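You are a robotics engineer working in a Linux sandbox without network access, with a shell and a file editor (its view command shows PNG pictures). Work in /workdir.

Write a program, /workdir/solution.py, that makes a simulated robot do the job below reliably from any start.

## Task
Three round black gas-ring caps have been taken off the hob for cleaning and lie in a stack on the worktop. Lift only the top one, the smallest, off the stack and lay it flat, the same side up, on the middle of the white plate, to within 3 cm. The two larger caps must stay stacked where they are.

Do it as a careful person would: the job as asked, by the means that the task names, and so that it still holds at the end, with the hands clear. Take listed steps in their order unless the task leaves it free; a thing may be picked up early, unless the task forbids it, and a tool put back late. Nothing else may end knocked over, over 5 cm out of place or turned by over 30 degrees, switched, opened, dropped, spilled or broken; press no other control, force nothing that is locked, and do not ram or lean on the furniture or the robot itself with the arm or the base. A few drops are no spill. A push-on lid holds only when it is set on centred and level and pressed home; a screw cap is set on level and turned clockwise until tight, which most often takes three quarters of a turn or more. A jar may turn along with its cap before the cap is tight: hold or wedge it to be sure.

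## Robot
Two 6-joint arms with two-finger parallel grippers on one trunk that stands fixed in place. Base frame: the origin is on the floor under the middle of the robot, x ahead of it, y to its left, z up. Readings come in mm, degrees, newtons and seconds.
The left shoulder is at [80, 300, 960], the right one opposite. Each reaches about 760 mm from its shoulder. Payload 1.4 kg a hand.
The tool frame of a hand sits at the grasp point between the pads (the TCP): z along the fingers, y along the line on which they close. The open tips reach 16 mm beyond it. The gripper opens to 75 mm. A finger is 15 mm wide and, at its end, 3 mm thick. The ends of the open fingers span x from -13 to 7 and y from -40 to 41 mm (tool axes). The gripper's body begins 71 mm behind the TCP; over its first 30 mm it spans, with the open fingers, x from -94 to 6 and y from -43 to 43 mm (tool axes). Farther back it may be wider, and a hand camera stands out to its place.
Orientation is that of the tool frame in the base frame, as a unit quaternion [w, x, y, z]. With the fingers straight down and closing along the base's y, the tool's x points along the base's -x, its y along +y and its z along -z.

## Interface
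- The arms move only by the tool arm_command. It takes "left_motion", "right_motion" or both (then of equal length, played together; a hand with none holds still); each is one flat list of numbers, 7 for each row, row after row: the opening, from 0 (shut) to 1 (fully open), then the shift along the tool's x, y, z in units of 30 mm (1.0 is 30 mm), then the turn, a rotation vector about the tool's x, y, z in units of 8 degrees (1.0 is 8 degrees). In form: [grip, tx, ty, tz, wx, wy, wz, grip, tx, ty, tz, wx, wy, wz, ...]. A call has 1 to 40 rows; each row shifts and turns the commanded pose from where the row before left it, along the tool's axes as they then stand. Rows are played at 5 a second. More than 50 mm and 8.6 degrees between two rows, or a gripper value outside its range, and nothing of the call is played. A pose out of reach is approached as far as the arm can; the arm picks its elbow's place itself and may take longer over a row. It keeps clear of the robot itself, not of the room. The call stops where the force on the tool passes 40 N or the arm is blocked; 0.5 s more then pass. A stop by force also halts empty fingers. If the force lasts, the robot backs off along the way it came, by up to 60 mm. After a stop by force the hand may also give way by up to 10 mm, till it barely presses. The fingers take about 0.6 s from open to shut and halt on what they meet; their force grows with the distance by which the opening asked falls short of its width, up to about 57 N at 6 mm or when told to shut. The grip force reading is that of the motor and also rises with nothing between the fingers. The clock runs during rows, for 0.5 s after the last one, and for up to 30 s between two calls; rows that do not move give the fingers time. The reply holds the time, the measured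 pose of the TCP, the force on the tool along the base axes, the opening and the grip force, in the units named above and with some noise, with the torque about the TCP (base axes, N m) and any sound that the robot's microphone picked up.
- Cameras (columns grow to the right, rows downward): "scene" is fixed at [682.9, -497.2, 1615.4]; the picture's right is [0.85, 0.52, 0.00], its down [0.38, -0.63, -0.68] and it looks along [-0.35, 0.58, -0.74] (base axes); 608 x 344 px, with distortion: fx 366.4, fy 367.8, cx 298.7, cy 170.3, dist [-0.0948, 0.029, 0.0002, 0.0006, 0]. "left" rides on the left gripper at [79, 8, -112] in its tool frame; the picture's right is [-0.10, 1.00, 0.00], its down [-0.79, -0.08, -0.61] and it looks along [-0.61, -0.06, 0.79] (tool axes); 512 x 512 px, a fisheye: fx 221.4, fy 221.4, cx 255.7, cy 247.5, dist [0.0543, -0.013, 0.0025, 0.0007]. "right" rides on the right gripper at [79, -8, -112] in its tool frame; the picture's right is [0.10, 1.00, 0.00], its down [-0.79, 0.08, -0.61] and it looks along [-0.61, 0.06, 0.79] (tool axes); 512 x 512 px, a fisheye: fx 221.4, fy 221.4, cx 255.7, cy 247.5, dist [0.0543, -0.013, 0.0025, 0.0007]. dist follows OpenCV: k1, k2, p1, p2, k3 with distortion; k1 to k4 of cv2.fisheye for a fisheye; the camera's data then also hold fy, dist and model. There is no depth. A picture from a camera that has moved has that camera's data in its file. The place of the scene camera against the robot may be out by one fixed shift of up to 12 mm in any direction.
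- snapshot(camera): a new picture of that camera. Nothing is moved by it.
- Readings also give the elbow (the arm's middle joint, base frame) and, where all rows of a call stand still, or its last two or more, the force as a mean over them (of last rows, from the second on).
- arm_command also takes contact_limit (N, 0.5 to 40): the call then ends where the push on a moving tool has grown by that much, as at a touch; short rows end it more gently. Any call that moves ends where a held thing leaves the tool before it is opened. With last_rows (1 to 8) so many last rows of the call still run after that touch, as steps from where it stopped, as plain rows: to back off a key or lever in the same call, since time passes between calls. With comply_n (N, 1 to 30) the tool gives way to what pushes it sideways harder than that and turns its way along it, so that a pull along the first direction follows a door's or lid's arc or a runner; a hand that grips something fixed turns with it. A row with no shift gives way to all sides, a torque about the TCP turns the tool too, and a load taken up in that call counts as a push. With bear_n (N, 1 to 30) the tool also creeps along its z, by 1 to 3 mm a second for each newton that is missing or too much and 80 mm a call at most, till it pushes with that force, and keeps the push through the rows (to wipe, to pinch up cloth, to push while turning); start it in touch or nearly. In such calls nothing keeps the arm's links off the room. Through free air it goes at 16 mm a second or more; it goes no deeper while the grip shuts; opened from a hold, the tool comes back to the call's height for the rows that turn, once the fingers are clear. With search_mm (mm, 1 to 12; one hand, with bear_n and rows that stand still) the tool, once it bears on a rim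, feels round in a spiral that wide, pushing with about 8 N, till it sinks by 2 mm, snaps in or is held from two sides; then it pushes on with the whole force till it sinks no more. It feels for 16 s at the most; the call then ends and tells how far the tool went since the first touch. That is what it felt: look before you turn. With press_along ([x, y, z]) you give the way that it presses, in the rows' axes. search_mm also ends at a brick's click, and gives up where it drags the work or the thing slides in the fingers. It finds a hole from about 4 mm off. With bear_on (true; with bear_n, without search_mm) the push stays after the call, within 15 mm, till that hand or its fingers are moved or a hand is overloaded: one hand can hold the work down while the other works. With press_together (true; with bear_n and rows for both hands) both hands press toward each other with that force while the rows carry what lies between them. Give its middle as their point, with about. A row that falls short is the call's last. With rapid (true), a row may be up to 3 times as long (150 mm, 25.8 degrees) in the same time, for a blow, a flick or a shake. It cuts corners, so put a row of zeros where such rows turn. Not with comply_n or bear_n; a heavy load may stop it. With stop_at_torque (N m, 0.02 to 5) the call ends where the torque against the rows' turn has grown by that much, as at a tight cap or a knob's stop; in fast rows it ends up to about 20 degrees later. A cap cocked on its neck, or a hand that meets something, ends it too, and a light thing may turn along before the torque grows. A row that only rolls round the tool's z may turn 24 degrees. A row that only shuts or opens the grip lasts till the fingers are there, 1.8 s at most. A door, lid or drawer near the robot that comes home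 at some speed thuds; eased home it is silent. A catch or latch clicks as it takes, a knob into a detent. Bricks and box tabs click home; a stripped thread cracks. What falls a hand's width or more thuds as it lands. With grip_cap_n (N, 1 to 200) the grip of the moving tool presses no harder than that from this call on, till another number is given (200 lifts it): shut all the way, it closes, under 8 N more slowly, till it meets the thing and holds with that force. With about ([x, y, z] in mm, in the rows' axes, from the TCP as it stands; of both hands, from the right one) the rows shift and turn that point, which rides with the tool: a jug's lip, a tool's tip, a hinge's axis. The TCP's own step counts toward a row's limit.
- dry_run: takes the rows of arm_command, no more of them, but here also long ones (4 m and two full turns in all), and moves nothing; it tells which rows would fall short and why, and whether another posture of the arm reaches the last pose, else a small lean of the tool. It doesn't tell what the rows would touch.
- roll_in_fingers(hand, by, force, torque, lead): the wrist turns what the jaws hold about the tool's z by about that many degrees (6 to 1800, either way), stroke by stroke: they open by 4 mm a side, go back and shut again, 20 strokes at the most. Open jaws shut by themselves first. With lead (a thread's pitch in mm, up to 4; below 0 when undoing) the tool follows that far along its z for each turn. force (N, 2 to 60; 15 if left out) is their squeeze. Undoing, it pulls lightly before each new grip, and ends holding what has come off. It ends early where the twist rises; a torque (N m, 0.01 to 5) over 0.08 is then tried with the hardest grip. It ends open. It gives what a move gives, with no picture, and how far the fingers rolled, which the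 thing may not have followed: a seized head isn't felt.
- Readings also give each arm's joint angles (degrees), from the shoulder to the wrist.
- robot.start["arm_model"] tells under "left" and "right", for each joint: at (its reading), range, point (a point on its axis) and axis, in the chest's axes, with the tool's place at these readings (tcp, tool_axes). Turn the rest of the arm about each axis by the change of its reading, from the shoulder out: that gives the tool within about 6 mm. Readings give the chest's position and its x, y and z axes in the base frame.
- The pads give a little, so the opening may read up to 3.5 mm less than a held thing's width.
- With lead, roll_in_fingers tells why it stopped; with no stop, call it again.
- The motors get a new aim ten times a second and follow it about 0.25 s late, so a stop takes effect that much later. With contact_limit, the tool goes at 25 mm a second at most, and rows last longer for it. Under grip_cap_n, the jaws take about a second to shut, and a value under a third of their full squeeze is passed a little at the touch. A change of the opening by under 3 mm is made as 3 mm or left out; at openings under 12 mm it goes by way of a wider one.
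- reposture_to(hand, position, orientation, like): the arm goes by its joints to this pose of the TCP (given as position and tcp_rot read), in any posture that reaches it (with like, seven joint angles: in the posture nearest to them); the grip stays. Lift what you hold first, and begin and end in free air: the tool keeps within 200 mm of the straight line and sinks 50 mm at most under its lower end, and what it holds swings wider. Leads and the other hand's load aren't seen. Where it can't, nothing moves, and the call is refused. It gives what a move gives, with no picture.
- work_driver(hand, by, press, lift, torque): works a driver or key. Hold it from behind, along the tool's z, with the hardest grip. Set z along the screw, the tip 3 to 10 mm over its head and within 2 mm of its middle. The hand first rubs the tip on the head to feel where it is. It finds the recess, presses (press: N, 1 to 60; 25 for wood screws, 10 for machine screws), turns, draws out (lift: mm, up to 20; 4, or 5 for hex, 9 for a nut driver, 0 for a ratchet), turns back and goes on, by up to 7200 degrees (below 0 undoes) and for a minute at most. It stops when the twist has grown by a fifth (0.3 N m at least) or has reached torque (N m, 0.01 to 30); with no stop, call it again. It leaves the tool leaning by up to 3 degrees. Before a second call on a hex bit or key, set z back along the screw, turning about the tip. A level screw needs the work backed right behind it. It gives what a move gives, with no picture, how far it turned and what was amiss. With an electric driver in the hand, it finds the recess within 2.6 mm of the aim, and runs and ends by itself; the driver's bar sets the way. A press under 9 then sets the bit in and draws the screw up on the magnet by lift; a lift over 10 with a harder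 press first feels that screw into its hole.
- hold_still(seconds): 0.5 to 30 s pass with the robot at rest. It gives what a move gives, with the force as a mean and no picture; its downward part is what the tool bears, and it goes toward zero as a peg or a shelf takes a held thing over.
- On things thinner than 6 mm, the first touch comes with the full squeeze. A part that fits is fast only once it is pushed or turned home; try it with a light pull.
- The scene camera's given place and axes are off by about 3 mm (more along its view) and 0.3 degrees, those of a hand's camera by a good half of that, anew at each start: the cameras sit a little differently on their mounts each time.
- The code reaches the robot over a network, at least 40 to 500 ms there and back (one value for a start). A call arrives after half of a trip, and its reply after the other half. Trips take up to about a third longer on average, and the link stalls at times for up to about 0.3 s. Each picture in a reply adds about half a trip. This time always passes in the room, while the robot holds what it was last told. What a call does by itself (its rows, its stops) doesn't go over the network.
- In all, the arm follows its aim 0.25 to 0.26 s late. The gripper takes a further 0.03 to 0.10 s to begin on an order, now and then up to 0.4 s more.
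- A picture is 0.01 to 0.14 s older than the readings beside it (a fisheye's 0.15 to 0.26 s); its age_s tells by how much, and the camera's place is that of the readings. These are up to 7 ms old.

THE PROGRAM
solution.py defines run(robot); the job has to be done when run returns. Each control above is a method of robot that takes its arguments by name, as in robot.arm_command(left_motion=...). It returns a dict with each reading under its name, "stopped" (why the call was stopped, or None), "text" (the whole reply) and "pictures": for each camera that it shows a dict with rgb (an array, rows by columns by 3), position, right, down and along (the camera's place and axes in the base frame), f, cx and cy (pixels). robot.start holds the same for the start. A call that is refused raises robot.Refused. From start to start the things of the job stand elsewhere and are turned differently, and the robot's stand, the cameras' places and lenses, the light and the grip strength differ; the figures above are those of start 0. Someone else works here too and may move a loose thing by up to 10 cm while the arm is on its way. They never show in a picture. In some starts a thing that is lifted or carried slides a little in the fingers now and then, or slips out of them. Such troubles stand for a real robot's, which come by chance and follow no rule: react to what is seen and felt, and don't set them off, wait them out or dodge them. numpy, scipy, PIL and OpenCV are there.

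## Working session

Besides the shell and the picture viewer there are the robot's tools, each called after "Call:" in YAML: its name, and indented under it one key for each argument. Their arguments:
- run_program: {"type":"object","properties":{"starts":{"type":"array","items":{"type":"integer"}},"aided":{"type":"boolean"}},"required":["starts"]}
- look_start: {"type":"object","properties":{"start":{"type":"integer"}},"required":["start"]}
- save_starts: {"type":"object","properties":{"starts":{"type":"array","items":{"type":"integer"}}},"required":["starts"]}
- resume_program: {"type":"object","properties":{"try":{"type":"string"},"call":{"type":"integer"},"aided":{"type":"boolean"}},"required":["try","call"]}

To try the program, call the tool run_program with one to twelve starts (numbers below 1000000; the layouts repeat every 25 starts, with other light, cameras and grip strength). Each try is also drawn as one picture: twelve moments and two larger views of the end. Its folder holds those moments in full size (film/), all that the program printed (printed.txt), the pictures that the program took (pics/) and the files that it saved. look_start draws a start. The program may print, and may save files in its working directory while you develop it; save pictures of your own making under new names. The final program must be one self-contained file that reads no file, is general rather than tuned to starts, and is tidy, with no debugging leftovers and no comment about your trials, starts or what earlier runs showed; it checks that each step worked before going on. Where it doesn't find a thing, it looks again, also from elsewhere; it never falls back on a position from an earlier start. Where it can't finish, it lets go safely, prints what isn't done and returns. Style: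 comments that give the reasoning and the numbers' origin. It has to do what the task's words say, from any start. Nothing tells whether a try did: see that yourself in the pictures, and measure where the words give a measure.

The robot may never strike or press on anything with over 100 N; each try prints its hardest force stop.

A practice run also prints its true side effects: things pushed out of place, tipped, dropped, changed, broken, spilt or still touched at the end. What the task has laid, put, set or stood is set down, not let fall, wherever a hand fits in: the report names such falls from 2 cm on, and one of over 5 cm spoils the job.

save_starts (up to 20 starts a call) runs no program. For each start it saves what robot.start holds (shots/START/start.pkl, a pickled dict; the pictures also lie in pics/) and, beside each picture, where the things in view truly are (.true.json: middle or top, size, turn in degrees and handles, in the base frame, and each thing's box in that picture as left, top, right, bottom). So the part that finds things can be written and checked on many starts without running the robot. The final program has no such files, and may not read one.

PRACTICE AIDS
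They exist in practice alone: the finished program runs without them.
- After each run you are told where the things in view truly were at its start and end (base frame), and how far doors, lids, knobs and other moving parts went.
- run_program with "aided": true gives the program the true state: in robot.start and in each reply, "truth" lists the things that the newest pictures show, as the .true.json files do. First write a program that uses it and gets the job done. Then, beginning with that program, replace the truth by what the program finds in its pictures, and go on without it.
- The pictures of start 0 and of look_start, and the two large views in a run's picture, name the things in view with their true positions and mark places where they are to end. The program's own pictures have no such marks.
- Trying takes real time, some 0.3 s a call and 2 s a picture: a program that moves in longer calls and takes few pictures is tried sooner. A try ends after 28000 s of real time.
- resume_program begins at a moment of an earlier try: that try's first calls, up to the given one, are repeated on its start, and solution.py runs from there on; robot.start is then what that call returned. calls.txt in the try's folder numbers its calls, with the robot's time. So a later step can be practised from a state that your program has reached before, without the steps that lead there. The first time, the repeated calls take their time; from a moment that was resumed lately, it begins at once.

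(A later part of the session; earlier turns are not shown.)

```bash
cd /workdir && cat parts/60_job.py; cat dev/mk.sh dev/t.sh dev/s.sh dev/trace.py dev/sub.py
```

```text
# ---------------------------------------------------------------- the job

ROUNDS = 30                # a round is one approach, or one try at taking and laying the cap
OPENING = 53.0             # narrow, for fingers that shut on the middle cap's top drag it along
WIDE_OPENING = 58.0        # where the cap's place is less sure, and to let go
GOOD_HOLD = 44.5           # the 47 mm rim reads 45; less means a hold on its rounded edge
# More lean reaches farther, but beyond 48 degrees the camera hangs too near the worktop.
LEANS = (25, 32, 38, 43, 48, 15)
SWINGS = (0, 20, -20, 40, -40, 60, -60, 80, -80)
NEAR_ENOUGH = 24.0         # the 30 mm allowed, less the doubt in measuring it
SHORT_OF_MIDDLE = 16.0     # so much of that may be given up for lack of reach

# How to take the cap: the arm, its hand's turn away from straight out, and its lean.
Grasp = namedtuple("Grasp", "arm swing lean")


class Thing:
    """The stack or the plate: the shapes it may have, and where it was last seen."""

    def __init__(self, name, *shapes):
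        self.name, self.shapes, self.middle = name, shapes, None

    def gap(self, point):
        return flat_distance(point, self.middle) - self.shapes[0].radius

    def surroundings(self):
        """Someone may have moved it by 100 mm, and the cameras disagree by up to 40."""
        return grid(self.middle, 140, 140, 5)

    def find(self, view, places, doubt):
        return best_of(find_shape(view, shape, places, doubt) for shape in self.shapes)

    def follow(self, view, doubt):
        """Its pose if it is still about where it was, else None."""
        return best_of((fit_shape(view, shape, self.middle, UP, doubt) for shape in self.shapes), 0.5)


class Job:
    def __init__(self, robot):
        self.robot = robot
        self.arms = [Arm(robot, "left"), Arm(robot, "right")]
        self.arm = None                # the one that is out over the worktop
        self.stack = Thing("stack of caps", THREE_CAPS, TWO_CAPS)
        self.plate = Thing("plate", PLATE)
        self.cap = None                # a Pose; its match is 0 till a hand has seen it there
        self.hunches = None
        self.failed = []               # grasps that did not work

    def do(self):
        self.search(self.stack)
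        self.search(self.plate)
        self.cap = Pose(over(self.stack.middle, 2 * CAP_H), UP, 0)
        for _ in range(ROUNDS):
            grasp, laid = self.plan(), False
            try:
                if self.is_ready(grasp):
                    self.take(grasp)
                    self.carry(grasp.lean)
                    laid = self.let_go()
                else:
                    self.use(grasp.arm)
                    self.arm.move((self.viewpoint(self.cap.foot), self.axes_for(grasp), 150))
            except Setback as why:
                print("Looking again:", why)
                trace("SETBACK", why) #DEV
                self.failed.append(grasp)
                self.get_clear()
            self.look_round()
            off = flat_distance(self.cap.foot, self.plate.middle)
            if laid and self.cap.match and off < NEAR_ENOUGH and tilt_of(self.cap.normal) < 2 * FLAT:
                print(f"The small cap lies flat on the plate, {off:.0f} mm from its middle.")
                return
        raise Hopeless("too many tries went wrong")

    # -- going about

    def viewpoint(self, point):
        """From 80 mm above and 50 mm behind a point, the fingers hide nothing round it."""
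        return self.arm.drawn_in(point, 50) + 80 * UP

    def use(self, arm):
        """Make this the working arm, with the other one out of its way."""
        if self.arm is not arm:
            self.park()
            self.arm = arm
        if arm.tip[2] < WORKTOP_Z - 10:            # it hangs in front of the worktop's edge
            arm.move((arm.drawn_in(over(arm.tip, 70), 10), arm.axes, 150))

    def park(self, inward=0.0):
        """Draw the hand back and up, to where its camera overlooks the worktop."""
        if self.arm:
            heading = -inward * np.sign(self.arm.base[1])
            place = over(self.arm.base, 170) - 330 * tool_axes(heading, 0)[:, 0]
            self.arm.move((place, tool_axes(heading, 42), 170))

    # -- looking

    def scene(self):
        view = View(self.robot.snapshot(camera="scene")["pictures"]["scene"])
        for arm in self.arms:
            view = arm.hide_in(view)
        return view

    def overviews(self):
        """Views of the worktop from one place after another, each with its doubt."""
        yield self.scene(), SCENE_DOUBT
        for arm in sorted(self.arms, key=lambda arm: arm is not self.arm):
            self.use(arm)
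            for inward in (35, 0):
                self.park(inward)
                yield arm.look(), FAR_DOUBT
            yield self.scene(), SCENE_DOUBT

    def search(self, thing):
        """Look for a thing all over the strip of worktop that the arms reach, till one view
        leaves no doubt; failing that, go by the best of them."""
        best = None
        for view, doubt in self.overviews():
            pose = thing.find(view, grid([550, 0], 170, 560, 5), doubt)
            if pose and thing.middle is not None and flat_distance(pose.foot, thing.middle) < 50:
                pose = pose._replace(match=pose.match - 0.2)    # it has just been missed there
            trace("search", thing.name, pose) #DEV
            best = best_of([best, pose])
            if best and best.match > 0.72:
                break
        if best is None:
            raise Hopeless(f"the {thing.name} is nowhere to be seen")
        thing.middle = over(best.foot)

    def orient(self, view, point):
        """Find stack and plate anew if they are near a point, and level the hand by the
        nearer. Gives those that should have been in plain sight but were not."""
        missing, levelled = [], False
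        for thing in sorted((self.stack, self.plate), key=lambda thing: thing.gap(point)):
            gap = thing.gap(point)
            pose = thing.find(view, thing.surroundings(), NEAR_DOUBT) if gap < 130 else None
            if pose is None and gap < 0:
                trace("not seen", thing.name, gap, find_shape.last) #DEV
                missing.append(thing)
            elif pose and (gap < 30 or pose.match > 0.8):    # from aside, only a clear fit counts
                thing.middle = over(pose.foot) if levelled else self.arm.level(view, pose)
                levelled = True
        return missing

    def find_cap(self, view):
        stack, top = self.stack.middle, None
        if self.stack.gap(self.cap.foot) < 110:
            top = find_cap_on_stack(view, stack)
            trace("top", top.foot - stack, find_cap_on_stack.last) #DEV
            # Light from the side shifts the rim's look by up to 3 mm.
            if top.match > 0.3 and flat_distance(top.foot, stack) < 4:
                return Pose(over(stack, 2 * CAP_H), UP, top.match)
        places = grid(self.cap.foot, 129, 180, 3)
        return best_of([find_loose_cap(view, places, stack, self.plate.middle, (5, 6)),
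                        top and top._replace(match=0.4 + top.match / 3)], 0.55)

    def look_round(self):
        """Look from the hand at where the cap is thought to be; if it is not there,
        think of another place."""
        view = self.arm.look(calibrate=True)
        missing = self.orient(view, self.cap.foot)
        cap = None if missing else self.find_cap(view)
        note("cap", self, view, cap) #DEV
        for thing in missing:
            self.search(thing)
        if cap:
            self.cap, self.hunches = cap, None
            if self.plate.gap(cap.foot) > 30:      # has someone moved the plate meanwhile?
                plate = self.plate.find(self.scene(), self.plate.surroundings(), SCENE_DOUBT)
                if plate and plate.match > 0.6 and flat_distance(plate.foot, self.plate.middle) > 25:
                    trace("plate moved", self.plate.middle, plate) #DEV
                    self.plate.middle = over(plate.foot)
            return
        self.hunches = self.hunches or self.other_places(self.cap.foot)
        place = missing[0].middle if missing else next(self.hunches, None)
        if place is None:
            raise Hopeless("the small cap is nowhere to be seen")
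        self.cap = Pose(over(place, self.ground(place)), UP, 0)

    def other_places(self, lost_at):
        """Where else to look for the cap: where an overview shows it, and along its way."""
        for count, (view, doubt) in enumerate(self.overviews()):
            cap = find_loose_cap(view, grid(lost_at, 140, 280, 4), self.stack.middle, self.plate.middle, doubt)
            trace("hunch", cap) #DEV
            if cap:
                yield cap.foot
            if count == 0:
                for share in (0, 0.5, 1):
                    yield self.stack.middle + share * (self.plate.middle - self.stack.middle)

    def follow_cap(self, view):
        """Measure the cap again from close by."""
        if self.stack.gap(self.cap.foot) < 0:      # the stack's outline is far clearer
            pose = self.stack.follow(view, (5, 3, 1.5))
            if pose is None:
                raise Setback("the stack is not where it was")
            offset = self.cap.foot - self.stack.middle
            self.stack.middle = self.arm.level(view, pose)
            self.cap = self.cap._replace(foot=self.stack.middle + offset)
        else:
            pose = fit_shape(without_stack(view, self.stack.middle), CAP, *self.cap[:2], (5, 3, 2))
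            trace("follow", pose) #DEV
            if pose.match < 0.4:
                raise Setback("the cap is not where it was")
            self.cap = pose

    # -- planning

    def ground(self, points, margin=0.0):
        """Height over the worktop of what stands under points or within a margin of them."""
        from_stack, from_plate = (flat_distance(points, t.middle) for t in (self.stack, self.plate))
        toward_rim = np.clip(PLATE_R - from_plate - 1e-6, -margin, margin)
        return np.maximum(stack_height(from_stack - margin), plate_height(from_plate + toward_rim))

    def axes_for(self, grasp):
        heading = grasp.arm.heading(self.cap.foot) + grasp.swing
        return turn_between(UP, self.cap.normal) @ tool_axes(heading, grasp.lean)

    def intrusion(self, grasp):
        """How deep fingers or camera (a 22 mm cube) would have to go into something."""
        hand = np.vstack([finger_outline(OPENING)[0], grasp.arm.camera_place + 14 * CUBE])
        points = self.cap.foot + (hand - TIP) @ self.axes_for(grasp).T
        return max(0.0, (WORKTOP_Z + self.ground(points, 2.0) - points[:, 2]).max())

    def destination(self, arm, lean):
        """Where this arm should lay the cap, and at what cost: on the plate's middle, or
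        else on a flat spot on the way there, from which the nearer arm can go on."""
        middle, reach = self.plate.middle, arm.reach(lean, 15)
        short = arm.radius(middle) - reach
        if short <= SHORT_OF_MIDDLE:   # 30 mm of spare reach covers what is not yet measured
            return arm.drawn_in(middle, max(short, 0)), max(short + 30, 0) / 5
        spots = np.vstack([np.linspace(self.stack.middle, middle, 40), middle + 28 * circle(24)])
        flat = (self.stack.gap(spots) > 45) & ((self.plate.gap(spots) > 45) | (flat_distance(spots, middle) < 29))
        finisher = min(self.arms, key=lambda arm: arm.radius(middle))
        costs = 9 + np.maximum(arm.radius(spots) - reach + 30, 0) / 5 + np.maximum(finisher.radius(spots) - 560, 0) / 10
        costs[~flat | (arm.radius(spots) > reach)] = 100
        return (spots[costs.argmin()] if costs.min() < 100 else None), costs.min()

    def plan(self):
        """The grasp that is clear of everything, leaves most reach and turns least."""
        options = []
        for arm, lean in itertools.product(self.arms, LEANS):
            # Near full stretch the hand is hard to steer, so keep 50 mm in hand to pick up.
            stretch = max(arm.radius(self.cap.foot) + 50 - arm.reach(lean, 15), 0) / 2
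            cost = self.destination(arm, lean)[1] + stretch + abs(lean - 25) / 10 + 6 * (arm is not self.arm)
            for swing in SWINGS:
                grasp = Grasp(arm, swing, lean)
                intrusion = self.intrusion(grasp) if self.cap.match else 0
                if intrusion < 5:
                    options.append((cost + abs(swing) / 15 + 10 * intrusion + self.failed.count(grasp) / 2, grasp))
        for cost, grasp in sorted(options, key=lambda option: option[0]):
            if grasp.arm.reaches(self.cap.foot, self.axes_for(grasp), 33):
                trace("plan", grasp.arm.side, grasp[1:], "cost", cost, "intr", self.intrusion(grasp), "r", grasp.arm.radius(self.cap.foot), grasp.arm.radius(self.plate.middle)) #DEV
                return grasp
        raise Hopeless("no hand gets at the small cap")

    def is_ready(self, grasp):
        """Whether this arm has seen the cap from about where the grasp sets out."""
        return (grasp.arm is self.arm and self.cap.match > 0
                and np.linalg.norm(self.arm.tip - self.viewpoint(self.cap.foot)) < 50
                and Rotation.from_matrix(self.axes_for(grasp).T @ self.arm.axes).magnitude() < np.radians(25))

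    # -- handling the cap

    def take(self, grasp):
        """Come down over the cap by eye, feel for what it lies on, and shut the fingers."""
        arm = self.arm
        askew = 0 < flat_distance(self.cap.foot, self.stack.middle) < LARGE_R
        opening = WIDE_OPENING if askew or len(self.failed) % 3 == 2 else OPENING
        arm.set_opening(opening)
        for height in (32, 14, 7, 7, 7, 7):        # at 7 mm the tips are just above the cap
            arm.move((self.cap.foot + height * UP, self.axes_for(grasp), 70 if height > 20 else 25))
            self.follow_cap(arm.look(calibrate=height > 10))
            off = arm.tip - height * UP - self.cap.foot
            beside = abs(off @ self.axes_for(grasp)[:, 1])
            roll = np.degrees(abs(arm.axes[:, 1] @ self.cap.normal))
            trace("align", height, off, "beside", beside, "roll", roll) #DEV
            if height == 7 and beside < 1.3 and flat_distance(arm.tip, self.cap.foot) < 2 and roll < 0.7:
                break
        if beside > 2.5:
            raise Setback("the fingers would not line up with the cap")

        # The tips touch 1 mm above the cap's underside. Beside a tilted cap or one that
        # overhangs there may be nothing to touch, and the eye has to do.
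        bedded = tilt_of(self.cap.normal) < 5 and not askew
        arm.touch(arm.tip[2] - self.cap.foot[2] - 1, 7.5 if bedded else 2.5)
        height = arm.tip[2] - self.cap.foot[2]
        if height > 4.5:
            raise Setback("a finger came down on something")
        arm.set_opening(0)
        trace("GRIP height", height, "off", arm.tip - self.cap.foot, "width", arm.width) #DEV
        if not GOOD_HOLD - min(0.3 * len(self.failed), 2) < arm.width < 2 * SMALL_R + 2:
            raise Setback(f"the fingers shut to {arm.width:.1f} mm, which is not the small cap's rim")

    def carry(self, lean):
        """Lift the cap and bring it, level and low, to just over where it is to lie."""
        arm = self.arm
        legs = [(arm.tip + 8 * UP, arm.axes, 30)]
        level_axes = turn_between(self.cap.normal, UP) @ arm.axes
        for _ in range(5):
            spot = self.destination(arm, lean)[0]
            if spot is None:
                raise Setback("the plate is out of this arm's reach")
            # Over a long way the hand's height drifts by up to 10 mm, and it needs a new look.
            far = flat_distance(arm.tip, spot) > 50
            height = self.ground(np.linspace(arm.tip, spot, 60), 30).max() + (17 if far else 10)
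            if WORKTOP_Z + height > arm.tip[2] + 11:
                legs.append((over(arm.tip, height), level_axes, 70))
            place = arm.drawn_in(over(spot, height), max(arm.radius(spot) - arm.reach(lean, height), 0))
            arm.move(*legs, (place, tool_axes(arm.heading(spot), lean), 170 if far else 50))
            if not arm.holds:
                raise Setback("the cap has slipped out")
            if not far:
                return
            if self.orient(arm.look(), arm.tip):
                raise Setback("the plate is not where it was")
            trace("carry", "tip", arm.tip, "spot", spot, "w", arm.width) #DEV
            legs, level_axes = [], arm.axes
        raise Setback("the hand would not come to rest over its aim")

    def let_go(self):
        """Set down what the hand holds, open it and draw it back. True if the cap was held
        till it touched down."""
        arm, set_down = self.arm, False
        if arm.holds:
            set_down = arm.touch(arm.tip[2] - WORKTOP_Z - self.ground(arm.tip, SMALL_R) - 1, 25) and arm.holds
        floor = over(arm.tip, self.ground(arm.tip))
        if arm.grip == 0:
            self.cap = Pose(floor, UP, 0)
            arm.set_opening(min(max(OPENING, arm.width + 8), FULL_OPENING))
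        if WORKTOP_Z - 10 < arm.tip[2] < WORKTOP_Z + 55:
            arm.move((arm.drawn_in(arm.tip, 2) + 10 * UP, arm.axes, 30), (self.viewpoint(floor), arm.axes, 120))
        return set_down

    def get_clear(self):
        """Let go after a setback, once the fingers have settled on what is left in them."""
        for _ in range(3):
            try:
                if self.arm.holds:
                    self.arm.set_opening(0)
                self.let_go()
                return
            except Setback as why:
                print("While letting go:", why)
        raise Hopeless("the hand can't get clear")

    def finish(self):
        if self.arm:
            self.get_clear()
            self.park()


def run(robot):
    job = Job(robot)
    for step, aim in ((job.do, "the small cap has not been laid on the middle of the plate"),
                      (job.finish, "the hand has not been drawn back")):
        try:
            step()
        except (Hopeless, Setback, robot.Refused) as why:
            print(f"Not done: {aim} ({why}).")
#!/bin/bash
# builds dev/S.py (library) and solution.py (dev or final)
cd /workdir
{ cat parts/*.py; printf '\ndef trace(*a): pass\n'; } > dev/S.py
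if [ "$1" = final ]; then cat parts/*.py | grep -v '#DEV$' > solution.py
else cat parts/*.py "$@" dev/trace.py > solution.py; fi
python -m py_compile solution.py && rm -rf __pycache__
#!/bin/bash
sed -E 's/ short .* elbow/ elbow/; s/  +/ /g; s/\[ /[/g; s/ \]/]/g; s/array//g; s/(0\.[0-9]{2})[0-9]+/\1/g; s/Pose\(foot=//g; s/normal=//g; s/match=//g; s/[(),]//g' /workdir/runs/$1/trace.txt
#!/bin/bash
# short summary of runs
for r in /workdir/runs/$1*; do r=$(basename $r); echo "== $r"; /workdir/dev/t.sh $r | grep -E "${2:-plan|GRIP|SETB|CAP|not seen|NOTE|moved|hunch|DROP}" | sed -E "s/'//g; s/the commanded pose.*//; s/d_stack/S/; s/d_plate/P/; s/([0-9]{2}\.[0-9])[0-9]/\1/g; s/([0-9]{3})\.[0-9]*/\1/g" | cut -c1-150; done


import pickle as _pk
np.set_printoptions(suppress=True, linewidth=250, precision=2, legacy="1.25")
_LOG, _TXT, _NOTES, _TRUTH = [], [], [], {}
def trace(*a):
    _TXT.append("[%d] " % (len(_LOG) - 1) + " ".join("%.2f" % x if isinstance(x, float) else str(x) for x in a))
def note(tag, job, view, cap):
    i = max(k for k, l in enumerate(_LOG) if job.arm.side in l["r"].get("pictures", {}))
    _NOTES.append(dict(i=i, side=job.arm.side, position=view.position, axes=view.axes, free=np.packbits(view.free), stack=job.stack.middle, plate=job.plate.middle, guess=tuple(job.cap), cap=cap and tuple(cap), truth=dict(_TRUTH)))
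    out = ["CAP", cap and ("d_stack", cap.foot - job.stack.middle, "d_plate", cap.foot - job.plate.middle, "tilt %.1f m %.2f" % (tilt_of(cap.normal), cap.match))]
    if "small burner cap" in _TRUTH and "side plate" in _TRUTH and "large burner cap" in _TRUTH:
        c = np.array(_TRUTH["small burner cap"]["centre"]) - [0, 0, 2.75]
        out += ["TRUE", c - over(_TRUTH["large burner cap"]["centre"]), c - over(_TRUTH["side plate"]["centre"]), _TRUTH["small burner cap"]["tilt"]]
    trace(*out)
class _Spy:
    def __init__(s, robot):
        s._r = robot; s.start = robot.start; s.Refused = robot.Refused
        s._note("start", {}, robot.start)
    def _note(s, name, kw, r):
        _LOG.append(dict(name=name, kw=kw, r=r))
        for t in r.get("truth", []): _TRUTH[t["name"]] = t
        if r.get("stopped"): trace("STOPPED", r["stopped"], r.get("time_s"))
        for k in r:
            if "sound" in k or "reach" in k or "heard" in k: trace("NOTE", k, r[k])
    def __getattr__(s, name):
        def call(**kw):
            r = getattr(s._r, name)(**kw); s._note(name, kw, r); return r
        return call
_run = run
def run(robot):
    try: _run(_Spy(robot))
    finally:
        _pk.dump(_LOG, open("log.pkl", "wb")); _pk.dump(_NOTES, open("notes.pkl", "wb")); open("trace.txt", "w").write("\n".join(_TXT) + "\n")
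def sub(p,*pairs):
    s=open(p).read()
    for a,b in pairs:
        if isinstance(a,tuple):
            i=s.index(a[0]); j=s.index(a[1],i); s=s[:i]+b+s[j:]
        else:
            assert a in s,a; s=s.replace(a,b)
    open(p,'w').write(s)
```

```bash
cd /workdir && cat parts/20_view.py parts/30_fit.py parts/40_cap.py; ls runs | tail -20; for r in runs/010*; do echo $r; done
```

```text
# ---------------------------------------------------------------- pictures

class View:
    """A picture with its camera model and a mask of the pixels that show the room."""

    def __init__(self, picture):
        self.position = np.array(picture["position"], float)
        self.axes = np.array([picture[k] for k in ("right", "down", "along")], float).T
        self.focal = np.array([picture["f"], picture.get("fy", picture["f"])])
        self.centre = np.array([picture["cx"], picture["cy"]])
        self.dist = np.r_[picture.get("dist", []), np.zeros(5)]
        self.fisheye = picture.get("model") == "fisheye"
        rgb = cv2.GaussianBlur(np.asarray(picture["rgb"], np.float32), (0, 0), 0.6) + 10
        self.grey = rgb.mean(axis=2)
        # In logarithms, exposure and colour cast drop out of all differences.
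        self.tone = np.log(cv2.GaussianBlur(self.grey, (0, 0), 1.0))
        self.warmth = 2 * cv2.GaussianBlur(np.log(rgb[..., 0] / rgb[..., 2]), (0, 0), 0.7)
        self.redness = cv2.GaussianBlur(np.log(rgb[..., 0] / rgb[..., 1]), (0, 0), 1.2)
        self.free = np.ones(self.grey.shape, np.uint8)
        if self.fisheye:               # black outside the lens's circle
            rows, cols = np.indices(self.grey.shape)
            self.free[np.hypot(cols - self.centre[0], rows - self.centre[1]) > 0.49 * cols.max()] = 0

    def project(self, points):
        x, y, z = np.moveaxis((points - self.position) @ self.axes, -1, 0)
        k = self.dist
        if self.fisheye:
            r = np.maximum(np.hypot(x, y), 1e-9)
            t = np.arctan2(r, z)
            s = t * (1 + t**2 * (k[0] + t**2 * (k[1] + t**2 * (k[2] + t**2 * k[3])))) / r
            u, v = s * x, s * y
        else:
            x, y = x / np.maximum(z, 1.0), y / np.maximum(z, 1.0)
            r2 = np.minimum(x * x + y * y, 2.0)    # the polynomial folds back far outside
            s = 1 + r2 * (k[0] + r2 * (k[1] + r2 * k[4]))
            u = s * x + 2 * k[2] * x * y + k[3] * (r2 + 2 * x * x)
            v = s * y + 2 * k[3] * x * y + k[2] * (r2 + 2 * y * y)
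        return np.stack([u, v], -1) * self.focal + self.centre

    def sees(self, pixels):
        return sample(self.free, pixels, order=0, mode="constant") > 0

    def cover(self, points, margin):
        """Mask of the pixels behind a convex body, widened by a margin in pixels."""
        mask = np.zeros_like(self.free)
        hull = cv2.convexHull(np.clip(self.project(points), -1e4, 1e4).round().astype(np.int32))
        cv2.fillConvexPoly(mask, hull, 1)
        return cv2.dilate(mask, np.ones((2 * margin + 1, 2 * margin + 1), np.uint8))

    def without(self, points, margin):
        """The same view, blind to a convex body."""
        other = copy.copy(self)
        other.free = self.free & ~self.cover(points, margin)
        return other


def sample(image, pixels, order=1, mode="nearest"):
    return ndimage.map_coordinates(image, [pixels[..., 1], pixels[..., 0]], order=order, mode=mode)


def outward(view, points, tangents):
    """Pixels of outline points and the outline's outward normals in the picture."""
    pixels = view.project(points)
    along = unit(view.project(points + tangents) - pixels)
    return pixels, np.stack([-along[..., 1], along[..., 0]], -1)


def edge_offsets(view, pixels, normals, spread, ground):
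    """For each outline point: how many pixels farther out the edge lies, how clear it
    is (0 to 1) and whether that place is in sight. It is sought within about spread."""
    span = np.ceil(3 * spread + 3)
    steps = np.arange(-span, span + 0.1, 0.5)
    lines = pixels[:, None] + normals[:, None] * steps[:, None]
    # Averaging along the outline wipes out the worktop's speckle.
    grey = ndimage.uniform_filter1d(sample(view.grey, lines), 5, axis=0)
    warmth = ndimage.uniform_filter1d(sample(view.warmth, lines), 5, axis=0)
    rise = np.gradient(grey, 0.5, axis=1) / ndimage.uniform_filter1d(grey, 41, axis=1)
    edge = ground[0] * rise + ground[1] * np.gradient(warmth, 0.5, axis=1)
    # From afar only a lasting step counts, not the thin lines of the inner rims.
    edge = np.maximum(ndimage.gaussian_filter1d(edge, min(spread - 0.9, 4), axis=1), 0)
    likely = edge * np.exp(-0.5 * (steps / spread) ** 2)
    best = steps[likely.argmax(axis=1)]
    peak = edge**2 * np.exp(-0.5 * ((steps - best[:, None]) / 1.2) ** 2) + 1e-12
    offsets = (peak * steps).sum(axis=1) / peak.sum(axis=1)
    strength = likely.max(axis=1) ** 2
    seen = view.sees(pixels) & view.sees(pixels + normals * offsets[:, None])
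    return offsets, seen * strength / (strength + 0.05**2), seen    # 5 % a pixel: half clear


# ---------------------------------------------------------------- finding round things

# How far a view may be out in height and tilt: the scene camera's, and a hand's from
# near by and from afar, where the arm's few degrees of error come to more.
SCENE_DOUBT, NEAR_DOUBT, FAR_DOUBT = (8, 0.5), (15, 4), (35, 4)


def body_points(rings, foot, normal):
    points = np.vstack([radius * circle(72) + height * UP for radius, height in rings])
    return foot + points @ turn_between(UP, normal).T


def silhouette(view, rings, foot, normal):
    """Points, about two pixels apart, and tangents round one convex part."""
    body = body_points(rings, foot, normal)
    # A fisheye bends the outline, but it is convex in a pinhole view aimed at the thing.
    rays = unit(body - view.position)
    rays = rays @ turn_between(UP, unit(rays.mean(axis=0)))
    flat = 1e3 * rays[:, :2] / np.maximum(rays[:, 2:], 0.05)
    hull = cv2.convexHull(flat.astype(np.float32), clockwise=True, returnPoints=False)[:, 0]
    loop = body[np.r_[hull, hull[0]]]
    run = np.r_[0, np.cumsum(np.linalg.norm(np.diff(view.project(loop), axis=0), axis=1))]
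    at = np.linspace(0, run[-1], int(np.clip(run[-1] / 2, 40, 200)), endpoint=False)
    points = np.stack([np.interp(at, run, c) for c in loop.T], -1)
    return points, unit(np.roll(points, -1, 0) - np.roll(points, 1, 0))


def outline(view, shape, foot, normal):
    """Points and tangents of a shape's outer outline: what no other part lies behind."""
    loops = [silhouette(view, rings, foot, normal) for rings in shape.parts]
    pixels = [view.project(points).astype(np.float32) for points, _ in loops]
    keep = [np.array([all(cv2.pointPolygonTest(other, pixel, True) < -0.5
                          for other in pixels if other is not own) for pixel in own.tolist()])
            for own in pixels]
    return [np.vstack([loop[i][k] for loop, k in zip(loops, keep)]) for i in (0, 1)]


def fit_shape(view, shape, foot, normal, doubt):
    """Pull a shape's outline onto the picture's edges, from coarse to fine.

    doubt tells how far the guess may be out: sideways, in height, and in tilt.
    """
    def pose(state):                   # the tilt is kept as a slope in per cent
        return state[:3], unit(np.r_[state[3:], 100.0])

    sideways, height, tilt = doubt
    state = guess = np.r_[foot, 100 * normal[:2] / normal[2]]
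    prior = np.diag(1 / np.array([50, 50, height, 1.75 * tilt, 1.75 * tilt]) ** 2)
    widest = np.clip(0.6 * sideways * view.focal[0] / np.linalg.norm(foot - view.position), 1.5, 14)
    for spread in [*np.geomspace(widest, 1, int(3 + 3 * np.log(widest))), 1]:
        foot, normal = pose(state)
        points, tangents = outline(view, shape, foot, normal)
        if len(points) < 20:
            return Pose(foot, normal, 0.0)
        pixels, normals = outward(view, points, tangents)
        offsets, clear, seen = edge_offsets(view, pixels, normals, spread, shape.ground)
        slopes = np.zeros((len(points), 5))
        for i, step in enumerate(0.1 * np.eye(5)):
            new_foot, new_normal = pose(state + step)
            moved = new_foot + (points - foot) @ turn_between(normal, new_normal).T
            slopes[:, i] = ((view.project(moved) - pixels) * normals).sum(axis=1) / 0.1
        change = np.zeros(5)
        for _ in range(4):             # least squares that discounts stray edges
            miss = offsets - slopes @ change
            weights = clear / (1 + (miss / (0.6 * spread)) ** 2) / (3 * spread**2)
            change = np.linalg.solve(slopes.T @ (slopes * weights[:, None]) + prior,
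                                     slopes.T @ (weights * offsets) + prior @ (guess - state))
        state = state + change
    # Up to 40 % of the outline may be hidden without counting against the match.
    match = (clear * (np.abs(miss) < 1.0)).sum() / max(seen.sum(), 0.6 * len(seen))
    return Pose(*pose(state), match)


def ring_points(feet, normals, ring):
    """A ring of points, given in a thing's own frame, at each of many poses."""
    return feet[:, None] + ring @ np.swapaxes(turn_between(UP, normals), 1, 2)


def rim_pixels(view, shape, feet, normals, scale):
    return view.project(ring_points(feet, normals, scale * shape.radius * circle(32) + shape.height * UP))


def best_of(poses, least=0.0):
    return max((pose for pose in poses if pose and pose.match > least), key=lambda pose: pose.match, default=None)


def judged(view, shape, pose):
    """The pose with its match lowered as far as inside and ground look wrong."""
    body = body_points(sum(shape.parts, []), pose.foot, pose.normal)
    depth = cv2.distanceTransform(view.cover(body, 0), cv2.DIST_L2, 3)
    inside = (depth > 1.5) & (view.free > 0)
    around = (view.cover(body, 7) & ~view.cover(body, 2) & view.free) > 0
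    # Under 10 pixels across, any bar of the hob's grate would pass for a cap.
    if depth.max() < 5 or inside.sum() < 0.4 * (depth > 1.5).sum() or around.sum() < 40:
        return pose._replace(match=0.0)

    def parting(image, least):         # 1 if a threshold parts inside from ground
        low, high = np.median(image[inside]), np.median(image[around])
        share = min((image[inside] < (low + high) / 2).mean(), (image[around] > (low + high) / 2).mean())
        return np.clip((share - 0.5) / 0.3, 0, 1) * np.clip((high - low) / least, 0, 1)

    if shape.ground == BROWNER:        # the hob's steel looks warm too, but yellow, not red
        trust = parting(view.redness, 0.04)
    elif shape.ground == LIGHTER:
        trust = parting(view.tone, 0.25)
    else:                              # glare can outshine the plate, but not on all sides
        grain = np.median(np.hypot(*np.gradient(view.tone))[inside])
        trust = float(depth.max() > 12 and grain < 0.015
                      and np.median(view.tone[inside]) > np.percentile(view.tone[around], 25) + 0.1
                      and np.median(view.warmth[inside]) < np.median(view.warmth[around]) + 0.05)
    judged.last = (pose.match, trust) #DEV
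    return pose._replace(match=pose.match * trust)


def find_shape(view, shape, places, doubt, normals=UP):
    """The best fit of a shape among a grid of places, or None if none is convincing.

    doubt tells how far the places may be out, in height and in tilt.
    """
    feet, normals = places.reshape(-1, 3), np.broadcast_to(normals, places.shape).reshape(-1, 3)
    # Doubt about height and tilt is doubt about how large the thing looks.
    scale = min(0.2, 0.02 * doubt[1] + 0.5 * doubt[0] / max(view.position[2] - WORKTOP_Z, 1))
    slack = min(0.3, scale + 4 / shape.radius)
    inner, outer = (rim_pixels(view, shape, feet, normals, 1 + s) for s in (-slack, slack))
    tones = sample(view.tone, inner)
    steps = (shape.ground[0] * (sample(view.tone, outer) - tones)
             + shape.ground[1] * (sample(view.warmth, outer) - sample(view.warmth, inner)))
    scores = (np.tanh(steps / 0.25) * (view.sees(inner) & view.sees(outer))).mean(axis=1)
    scores -= np.median(np.abs(tones - np.roll(tones, 1, axis=1)), axis=1)
    highest = ndimage.maximum_filter(scores.reshape(places.shape[:-1]), 7).ravel()
    peaks = sorted(np.flatnonzero((scores == highest) & (scores > 0.25)), key=lambda i: -scores[i])

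    def fitted(foot, normal):
        return judged(view, shape, fit_shape(view, shape, foot, normal, (slack * shape.radius, *doubt)))

    best = best_of(fitted(feet[i], normals[i]) for i in peaks[:6])
    if best:                           # it may have caught on a shadow: start again nearer and farther
        ray = best.foot - view.position
        best = best_of([best, *(fitted(best.foot + s * scale * ray, best.normal) for s in (-0.5, 0, 0.5))])
    find_shape.last = best #DEV
    return best_of([best], 0.45)


# ---------------------------------------------------------------- finding the small cap

FLAT = 4.0                 # a cap that lies flat is seen at less tilt than this


def resting_poses(places, middle, table):
    """Feet and normals that the small cap would have at these places near a round thing."""
    index = np.minimum(flat_distance(places, middle).round().astype(int), len(table[0]) - 1)
    height, tilt = (column[index][..., None] for column in table)
    return places + height * UP, np.cos(tilt) * UP + np.sin(tilt) * unit(places - middle)


def without_stack(view, stack):
    return view.without(body_points(sum(TWO_CAPS.parts, []), stack, UP), 1)


def find_loose_cap(view, places, stack, plate, doubt):
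    """The small cap on the worktop or the plate, or leaning on stack or plate."""
    view = without_stack(view, stack)
    feet, normals = resting_poses(places, stack, ON_STACK)
    found = [find_shape(view, CAP, feet, doubt, normals)]
    feet, normals = resting_poses(grid(plate, 126, 126, 3), plate, ON_PLATE)
    for shape in (CAP_ON_PLATE, CAP):
        pose = find_shape(view, shape, feet, doubt, normals)
        if pose and flat_distance(pose.foot, plate) < PLATE_R + SMALL_R:
            found.append(pose)
    cap = best_of([pose for pose in found if pose and flat_distance(pose.foot, stack) > LARGE_R], 0.55)
    if cap is None or tilt_of(cap.normal) > FLAT:
        return cap
    # What a flat cap lies on tells its distance better than its size does.
    floor = PLATE_FLOOR * (flat_distance(cap.foot, plate) < PLATE_DISH[0][1])
    ray = cap.foot - view.position
    return Pose(cap.foot + ray * (WORKTOP_Z + floor - cap.foot[2]) / ray[2], UP, cap.match)


def find_cap_on_stack(view, stack):
    """Black on black, only the near rim shows: a lit edge with a dark band under it."""
    feet, normals = (a.reshape(-1, 3) for a in resting_poses(grid(stack, 54, 54, 1.0), stack, ON_STACK))
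    near = circle(48)[circle(48) @ unit(over(view.position) - stack) > -0.2]
    lit, dark = (view.project(ring_points(feet, normals, radius * near + height * UP))
                 for radius, height in ((SMALL_R - 1.0, 3.5), (SMALL_R + 0.8, 0.3)))
    seen = view.sees(lit) & view.sees(dark)
    for radius, base in ((LARGE_R, 0.0), (MEDIUM_R, CAP_H)):    # the larger caps' own dark bands
        low, high = (view.cover(body_points([ring], stack, UP), 0)
                     for ring in ((radius + 2.5, base), (radius - 0.5, base + 3)))
        seen &= sample(low & ~high, dark, order=0) == 0
    steps = np.tanh((sample(view.tone, lit) - sample(view.tone, dark)) / 0.15)
    scores = (steps * seen).sum(axis=1) / np.maximum(seen.sum(axis=1), 0.8 * len(near))

    # No worktop may show where the cap would be.
    black, brown = (np.median(sample(view.warmth, view.project(stack + radius * circle(48))))
                    for radius in (MEDIUM_R, 1.7 * LARGE_R))
    top = sample(view.warmth, rim_pixels(view, CAP, feet, normals, 0.8))
    scores -= 2 * np.clip((top - black) / max(brown - black, 0.1) - 0.3, 0, 0.7).mean(axis=1)

    # The middle of the peak is steadier than its top.
    peak = (flat_distance(feet, feet[scores.argmax()]) < 4) * np.maximum(scores - 0.8 * scores.max(), 1e-9)
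    find_cap_on_stack.last = (scores.max(), scores[flat_distance(feet, feet[scores.argmax()]) > 7].max()) #DEV
    return Pose(peak @ feet / peak.sum(), unit(peak @ normals), scores.max())


004_start3
004_start4
004_start5
004_start8
005_start0
005_start3
005_start4
006_start0
006_start3
006_start4
008_start4
009_start0
009_start19
009_start23
009_start3
009_start5
010_start0
010_start19
010_start23
010_start5
runs/010_start0
runs/010_start19
runs/010_start23
runs/010_start5
```

```bash
cd /workdir && dev/t.sh 010_start23 | cut -c1-170; cat runs/010_start23/printed.txt | head -30; ls runs/010_start23 runs/010_start23/film
```

```text
[1] search stack of caps [549.87 195.75 891.14] [-0. 0. 1.] 0.94
[2] search plate [635.69 -31.23 915.38] [0.  -0.01 1.] 0.98
[2] plan left 0 48 cost 15.12 intr 0.00 r 500.75 664.10
[3] move left [382.43 301.61 970.] err [1.6 0.56 -0.64] elbow 77.32
[4] move left [500.97 206.16 991.] err [-2.07 1. -0.95] elbow 103.72
[5] level left tilt [-2.29 -3.18] foot [572.76 164.12 904.69] m 0.89 sunk 4.69 r 448.51 tip-foot [-73.86 43.04 85.35]
[5] top [0.23 -2.43 11.] 0.90 0.45
[5] CAP 'd_stack' [0. 0. 11.] 'd_plate' [-62.94 195.35 11.] 'tilt 0.0 m 0.91' TRUE [0. 0. 11.25] [-67. 196. 11.25] 0
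[6] plan left 0 48 cost 8.12 intr 0.00 r 530.36 664.10
[8] move left [572.76 164.12 943.] err [1.26 -0.35 0.04] elbow 92.07
[9] level left tilt [-0.33 0.21] foot [574.07 170.21 896.4] m 0.83 sunk 1.10 r 531.66 tip-foot [-0.05 -6.43 46.64]
[9] align 32 [-0.05 -6.43 3.64] beside 6.25 roll 0.08
[10] move left [574.07 170.21 925.] err [-1.48 -0.58 -1.04] elbow 96.46
[11] level left tilt [0.11 -0.28] foot [574.62 171.62 900.05] m 0.81 sunk 1.15 r 528.81 tip-foot [-2.03 -2. 23.92]
[11] align 14 [-2.03 -2. -1.08] beside 2.43 roll 0.31
[12] move left [574.62 171.62 918.] err [-1.45 0.41 -2.61] elbow 97.35
[13] level left tilt [0.18 0.47] foot [573.66 171.74 900.2] m 0.85 sunk 1.35 r 528.78 tip-foot [-0.5 0.3 15.19]
[13] align 7 [-0.5 0.3 -2.81] beside 0.17 roll 0.73
[14] move left [573.66 171.74 918.] err [-1.14 -0.56 -2.7] elbow 97.41
[15] level left tilt [0.07 -0.3] foot [573.54 171.92 900.25] m 0.87 sunk 1.60 r 528.36 tip-foot [-1.02 -0.74 15.05]
[15] align 7 [-1.02 -0.74 -2.95] beside 0.96 roll 0.22
[17] touch 3.05 5.55 z 914.51 912.26
[18] touch 3.05 8.05 z 912.26 911.66
[19] GRIP height 0.66 off [0.9 -0.96 0.71] width 45.10
[20] move left [631.06 -28.57 937.] err [-0.98 0.85 -0.72] elbow 23.82
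[21] level left tilt [-2.08 -2.89] foot [650.05 -31.69 895.12] m 0.67 sunk -3.29 r 657.48 tip-foot [-19.96 3.97 41.17]
[21] carry tip [630.08 -27.72 941.17] spot [635.69 -31.23 900.] w 44.80
[22] move left [644.12 -28.36 916.2] err [-0.85 -0.39 -0.17] elbow 24.03
[24] touch 8.83 11.33 z 914.04 912.10
[25] touch 8.83 13.83 z 912.10 917.72
[26] touch 8.83 16.33 z 917.72 913.81
[27] touch 8.83 18.83 z 913.81 911.98
[28] touch 8.83 21.33 z 911.98 912.14
[29] touch 8.83 23.83 z 912.14 916.11
[30] SETBACK the way leads out of reach
Looking again: the way leads out of reach
While letting go: the way leads out of reach
While letting go: the way leads out of reach
While letting go: the way leads out of reach
Not done: the small cap has not been laid on the middle of the plate (the hand can't get clear).
While letting go: the way leads out of reach
While letting go: the way leads out of reach
While letting go: the way leads out of reach
Not done: the hand has not been drawn back (the hand can't get clear).
runs/010_start23:
calls.txt
film
film.png
log.pkl
notes.pkl
pics
printed.txt
solution.py
trace.txt

runs/010_start23/film:
00_0s.png
01_0s.png
02_1s.png
03_8s.png
04_10s.png
05_16s.png
06_22s.png
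07_27s.png
08_36s.png
09_41s.png
10_47s.png
11_49s.png
```

```bash
cd /workdir && python - <<'E'
import pickle, numpy as np
np.set_printoptions(suppress=True, precision=2, linewidth=200)
L=pickle.load(open('runs/010_start23/log.pkl','rb'))
for i,l in enumerate(L):
    if i>=20:
        r=l['r']
        print(i,l['name'],r.get('time_s'),r.get('left_position'),r.get('left_joint angles'),r.get('left_gripper_width'),r.get('left_contact_force'))
        if 'left_motion' in l['kw']: print('    rows',len(l['kw']['left_motion'])//7, np.array(l['kw']['left_motion']).reshape(-1,7).sum(0)*[1,30,30,30,8,8,8])
print(L[25]['r']['text'])
print(L[26]['r']['text'])
E
```

```text
20 arm_command 35.8 [622.5, -24.4, 965.7] [30.9, 62.8, 0.0, 23.6, 44.2, 92.9, -2.0] 44.8 [-8.4, 5.3, -2.1]
    rows 17 [   0.   -118.49 -162.35   62.38   11.98   -2.36   10.83]
21 snapshot None None None None None
22 arm_command 38.8 [635.1, -26.2, 941.0] [31.3, 66.2, 0.0, 23.4, 40.5, 95.9, -4.0] 44.8 [2.3, -0.6, 0.6]
    rows 7 [ 0.   11.81  4.03 25.91 -2.93 -0.5   2.26]
23 arm_command 40.4 [637.5, -27.6, 939.1] [31.3, 66.9, 0.0, 22.6, 40.0, 96.0, -4.0] 44.8 [1.0, -1.3, 0.4]
    rows 4 [ 0.    9.65 -1.49  7.53  0.08  1.09  0.11]
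24 arm_command 41.5 [637.5, -27.7, 937.2] [31.3, 67.2, 0.0, 22.4, 40.2, 96.0, -4.0] 44.8 [1.2, -0.1, 2.6]
    rows 1 [ 0.    1.94 -0.3   1.51  0.02  0.22  0.02]
25 arm_command 42.5 [640.3, -30.0, 942.8] [31.4, 66.6, 0.0, 23.1, 38.6, 96.0, -3.9] 44.8 [-8.1, 5.2, 0.9]
    rows 1 [ 0.    1.94 -0.3   1.51  0.02  0.22  0.02]
26 arm_command 43.8 [639.6, -28.1, 938.9] [31.3, 67.4, 0.0, 22.1, 39.7, 96.0, -3.9] 44.8 [-8.0, 4.7, 1.8]
    rows 1 [ 0.    1.94 -0.3   1.51  0.02  0.22  0.02]
27 arm_command 44.8 [639.3, -28.3, 937.1] [31.3, 67.7, 0.0, 21.8, 39.9, 96.0, -3.9] 44.8 [-1.4, 2.3, 2.0]
    rows 1 [ 0.    1.94 -0.3   1.51  0.02  0.22  0.02]
28 arm_command 45.9 [640.5, -29.4, 937.3] [31.3, 68.4, 0.0, 20.4, 40.3, 96.0, -3.9] 44.8 [3.3, -1.7, 2.9]
    rows 1 [ 0.    1.94 -0.3   1.51  0.02  0.22  0.02]
29 arm_command 47.1 [644.1, -31.5, 941.3] [31.3, 68.7, 0.0, 19.8, 39.4, 96.0, -3.9] 44.8 [-7.4, 4.0, 1.0]
    rows 1 [ 0.    1.94 -0.3   1.51  0.02  0.22  0.02]
30 arm_command 48.8 [644.8, -31.8, 934.5] [31.3, 69.3, 0.0, 20.0, 38.9, 96.0, -3.9] 52.5 [3.7, -1.2, 2.7]
    rows 3 [2.12 0.   0.   0.   0.   0.   0.  ]
time_s: 42.5
left_position: [640.3, -30.0, 942.8]
left_tcp_rot: [0.433, 0.251, 0.864, -0.058]
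left_contact_force: [-8.1, 5.2, 0.9]
left_moment: [-0.08, -0.04, -0.01]
left_gripper_width: 44.8
left_grip_force: 9.4
left_joint angles: [31.4, 66.6, 0.0, 23.1, 38.6, 96.0, -3.9]
left_elbow: [284.1, 163.0, 1065.0]
right_position: [397.8, -300.7, 884.4]
right_tcp_rot: [0.002, 0.001, 1.0, 0.004]
right_contact_force: [-0.3, 0.9, 0.6]
right_moment: [-0.01, 0.01, 0.02]
right_gripper_width: 75.1
right_grip_force: 0.0
right_joint angles: [-0.3, 26.8, 0.0, 93.3, 59.7, 89.6, -0.2]
right_elbow: [198.9, -301.1, 1196.1]
left joints allow a turn about the tool's z of: [110.0, -120.0]
chest position: [0.1, 0.0, 960.0]
chest axes: [[1.0, 0.0, 0.0], [0.0, 1.0, 0.0], [0.0, 0.0, 1.0]]
time_s: 43.8
left_position: [639.6, -28.1, 938.9]
left_tcp_rot: [0.428, 0.251, 0.866, -0.056]
left_contact_force: [-8.0, 4.7, 1.8]
left_moment: [-0.1, -0.03, -0.04]
left_gripper_width: 44.8
left_grip_force: 9.5
left_joint angles: [31.3, 67.4, 0.0, 22.1, 39.7, 96.0, -3.9]
left_elbow: [285.0, 163.0, 1062.2]
right_position: [397.8, -300.7, 884.4]
right_tcp_rot: [0.002, 0.001, 1.0, 0.004]
right_contact_force: [-0.7, -0.1, -1.1]
right_moment: [0.01, 0.0, 0.0]
right_gripper_width: 75.1
right_grip_force: 0.1
right_joint angles: [-0.3, 26.8, 0.0, 93.3, 59.7, 89.6, -0.2]
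right_elbow: [198.9, -301.1, 1196.1]
left joints allow a turn about the tool's z of: [110.0, -120.0]
chest position: [0.1, 0.0, 960.0]
chest axes: [[1.0, 0.0, 0.0], [0.0, 1.0, 0.0], [0.0, 0.0, 1.0]]
```

```bash
cd /workdir && tail -15 runs/010_start23/calls.txt | cut -c1-150; cat > solution.py <<'E'
import numpy as np
def run(robot):
    def show(r, tag): print(tag, r["time_s"], r["left_position"], r["left_joint angles"], r["left_contact_force"], r["stopped"])
    def go(rows, tag):
        r = robot.arm_command(left_motion=[float(v) for row in rows for v in np.array(row)/[1,30,30,30,8,8,8]], grip_cap_n=15); show(r, tag)
    for i in range(5): go([[0]*7], "still")
    go([np.array([0,9.65,-1.49,7.53,0.08,1.09,0.11])/4]*4, "down")
    for i in range(3): go([[0]*7], "still")
    for k in range(5):
        go([[0,1.94,-0.3,1.51,0.02,0.22,0.02]], "step")
        for i in range(3): go([[0]*7], "still")
E
```

```text
16 26.4 s arm_command
17 27.5 s arm_command
18 28.5 s arm_command
19 31.6 s arm_command
20 35.8 s arm_command
21 36.2 s snapshot
22 38.8 s arm_command
23 40.4 s arm_command
24 41.5 s arm_command
25 42.5 s arm_command
26 43.8 s arm_command
27 44.8 s arm_command
28 45.9 s arm_command
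29 47.1 s arm_command
30 48.8 s arm_command
```

Call:
resume_program:
  try: "010_start23"
  call: 22

```text
start 23: the program ran to its end; ended at 70 s after 29 calls; force stops 0; side effects: burner cap front left is still touched; burner cap front left doesn't lie flat; picture: runs/011_start23/film.png
truly, at the start (base frame, mm): small burner cap middle [570.0, 173.0, 914.0], turned -90.0 degrees; side plate middle [637.0, -23.0, 910.0], turned 44.0 degrees; oven mode dial middle [437.0, 205.0, 806.0], turned to 0.0 degrees (shut 0.0, open 270.0); oven temperature dial middle [437.0, -135.0, 806.0], turned to 0.0 degrees (shut 0.0, open 260.0); large burner cap middle [570.0, 173.0, 903.0], turned -90.0 degrees; medium burner cap middle [570.0, 173.0, 908.0], turned -90.0 degrees; top kitchen unit drawer middle [697.0, -542.0, 778.0], slid to 0.0 (shut 0.0, open 475.0); whisk middle [745.0, 540.0, 927.0], turned 86.0 degrees; front left knob middle [777.0, 155.0, 916.0], turned to 0.0 degrees (shut 0.0, open 160.0); front right knob middle [777.0, -85.0, 916.0], turned to 0.0 degrees (shut 0.0, open 160.0); back left knob middle [777.0, 75.0, 916.0], turned to 0.0 degrees (shut 0.0, open 160.0)
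truly, at the end (base frame, mm): small burner cap middle [645.0, -25.0, 912.0], turned -106.0 degrees; side plate middle [637.0, -23.0, 910.0], turned 44.0 degrees; back right knob middle [777.0, -5.0, 916.0], turned to 0.0 degrees (shut 0.0, open 160.0); front right knob middle [777.0, -85.0, 916.0], turned to 0.0 degrees (shut 0.0, open 160.0); back left knob middle [777.0, 75.0, 916.0], turned to 0.0 degrees (shut 0.0, open 160.0); oven temperature dial middle [437.0, -135.0, 806.0], turned to 0.0 degrees (shut 0.0, open 260.0); medium burner cap middle [570.0, 173.0, 908.0], turned -90.0 degrees; large burner cap middle [570.0, 173.0, 903.0], turned -90.0 degrees; front left knob middle [777.0, 155.0, 916.0], turned to 0.0 degrees (shut 0.0, open 160.0); golden pancake middle [949.0, -91.0, 960.0]; oven mode dial middle [437.0, 205.0, 806.0], turned to 0.0 degrees (shut 0.0, open 270.0); frying pan middle [1042.0, -107.0, 977.0], turned -4.0 degrees; top kitchen unit drawer middle [697.0, -542.0, 778.0], slid to 0.0 (shut 0.0, open 475.0); right pan support middle [1032.0, -103.0, 921.0], turned -90.0 degrees; left pan support middle [1032.0, 176.0, 921.0], turned -90.0 degrees; oven door middle [466.0, 35.0, 520.0], turned to -0.0 degrees (shut 0.0, open 88.0)
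truly, parts that move: oven mode dial turns from 0 (shut) to 270 (open) degrees: 0 at the start, 0 to 0 on the way, 0 at the end; oven temperature dial turns from 0 (shut) to 260 (open) degrees: 0 at the start, 0 to 0 on the way, 0 at the end; top kitchen unit drawer slides from 0 (shut) to 475 (open) mm: 0 at the start, 0 to 0 on the way, 0 at the end; front left knob turns from 0 (shut) to 160 (open) degrees: 0 at the start, 0 to 0 on the way, 0 at the end; front right knob turns from 0 (shut) to 160 (open) degrees: 0 at the start, 0 to 0 on the way, 0 at the end; back left knob turns from 0 (shut) to 160 (open) degrees: 0 at the start, 0 to 0 on the way, 0 at the end; back right knob turns from 0 (shut) to 160 (open) degrees: 0 at the start, 0 to 0 on the way, 0 at the end; oven door turns from 0 (shut) to 88 (open) degrees: -0 at the start, -0 to -0 on the way, -0 at the end
2, 940.4] [31.3, 66.2, 0.0, 23.4, 40.5, 95.9, -4.0] [1.2, -1.6, 1.3] None
still 44.1 [635.2, -26.2, 940.4] [31.3, 66.2, 0.0, 23.4, 40.5, 95.9, -4.0] [1.2, -1.4, 1.3] None
down 45.7 [636.7, -27.4, 937.8] [31.3, 68.1, 0.0, 20.3, 41.6, 96.0, -4.0] [-6.6, 5.3, -0.7] None
still 46.8 [636.5, -27.3, 937.8] [31.3, 68.1, 0.0, 20.3, 41.7, 96.0, -4.0] [-7.8, 4.3, -0.4] None
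still 47.8 [636.5, -27.3, 937.8] [31.3, 68.1, 0.0, 20.2, 41.8, 96.0, -4.0] [-6.9, 3.9, 0.2] None
still 48.9 [636.5, -27.3, 937.8] [31.3, 68.2, 0.0, 20.2, 41.8, 96.0, -4.0] [-7.4, 4.4, -0.7] None
step 50.4 [638.8, -28.9, 938.6] [31.4, 67.3, 0.0, 22.2, 39.6, 96.0, -3.9] [-9.4, 7.1, 0.6] None
still 51.4 [638.8, -28.4, 937.3] [31.3, 67.6, 0.0, 21.8, 40.0, 96.0, -4.0] [-5.2, 3.8, 0.3] None
still 52.4 [638.9, -28.4, 937.3] [31.3, 67.6, 0.0, 21.8, 40.0, 96.0, -4.0] [-4.8, 4.4, -0.2] None
still 53.4 [638.9, -28.4, 937.3] [31.3, 67.6, 0.0, 21.8, 40.0, 96.0, -4.0] [-4.6, 4.2, -0.9] None
step 54.5 [642.2, -30.4, 937.5] [31.3, 67.9, 0.0, 21.8, 38.8, 96.0, -4.0] [5.4, -2.8, 1.9] None
still 55.5 [642.2, -30.3, 937.5] [31.3, 67.9, 0.0, 21.8, 38.8, 96.0, -4.0] [5.4, -3.7, 2.5] None
still 56.5 [642.2, -30.3, 937.5] [31.3, 67.9, 0.0, 21.8, 38.8, 96.0, -4.0] [4.6, -3.8, 2.4] None
still 57.5 [642.2, -30.3, 937.5] [31.3, 67.9, 0.0, 21.8, 38.8, 96.0, -4.0] [4.9, -3.2, 2.5] None
step 58.6 [640.8, -29.9, 937.4] [31.4, 67.6, 0.0, 22.1, 39.0, 96.1, -4.0] [1.7, -1.1, 1.0] None
still 59.6 [640.8, -29.9, 937.0] [31.4, 67.7, 0.0, 22.1, 39.1, 96.1, -4.0] [-1.2, 1.4, 1.3] None
still 60.7 [640.8, -29.9, 937.0] [31.4, 67.7, 0.0, 22.1, 39.1, 96.1, -4.0] [-1.1, 1.1, 0.6] None
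still 61.7 [640.8, -29.9, 937.0] [31.4, 67.7, 0.0, 22.1, 39.1, 96.1, -4.0] [0.0, 0.9, 1.2] None
step 62.8 [643.6, -29.1, 940.3] [31.2, 67.4, 0.0, 22.3, 38.3, 96.0, -3.9] [-8.4, 5.6, 0.3] None
still 63.8 [642.1, -29.7, 936.7] [31.3, 67.6, 0.0, 22.5, 38.5, 96.1, -3.9] [-7.7, 4.8, -0.8] None
still 64.9 [642.1, -29.7, 936.7] [31.3, 67.6, 0.0, 22.4, 38.6, 96.1, -3.9] [-6.9, 4.7, 0.1] None
still 66.0 [642.0, -29.7, 936.7] [31.3, 67.6, 0.0, 22.4, 38.6, 96.1, -3.9] [-7.1, 3.7, 0.3] None
step 67.0 [642.7, -30.3, 936.1] [31.3, 67.6, 0.0, 22.8, 38.0, 96.1, -3.9] [7.2, -4.1, 3.3] None
still 68.0 [642.4, -30.5, 936.8] [31.3, 67.7, 0.0, 22.3, 38.4, 96.1, -3.9] [-6.6, 4.8, -0.2] None
still 69.1 [642.4, -30.4, 936.8] [31.3, 67.8, 0.0, 22.3, 38.4, 96.1, -3.9] [-8.6, 4.2, 0.3] None
still 70.2 [642.4, -30.4, 936.8] [31.3, 67.8, 0.0, 22.3, 38.4, 96.1, -3.9] [-7.2, 5.0, -0.1] None
```

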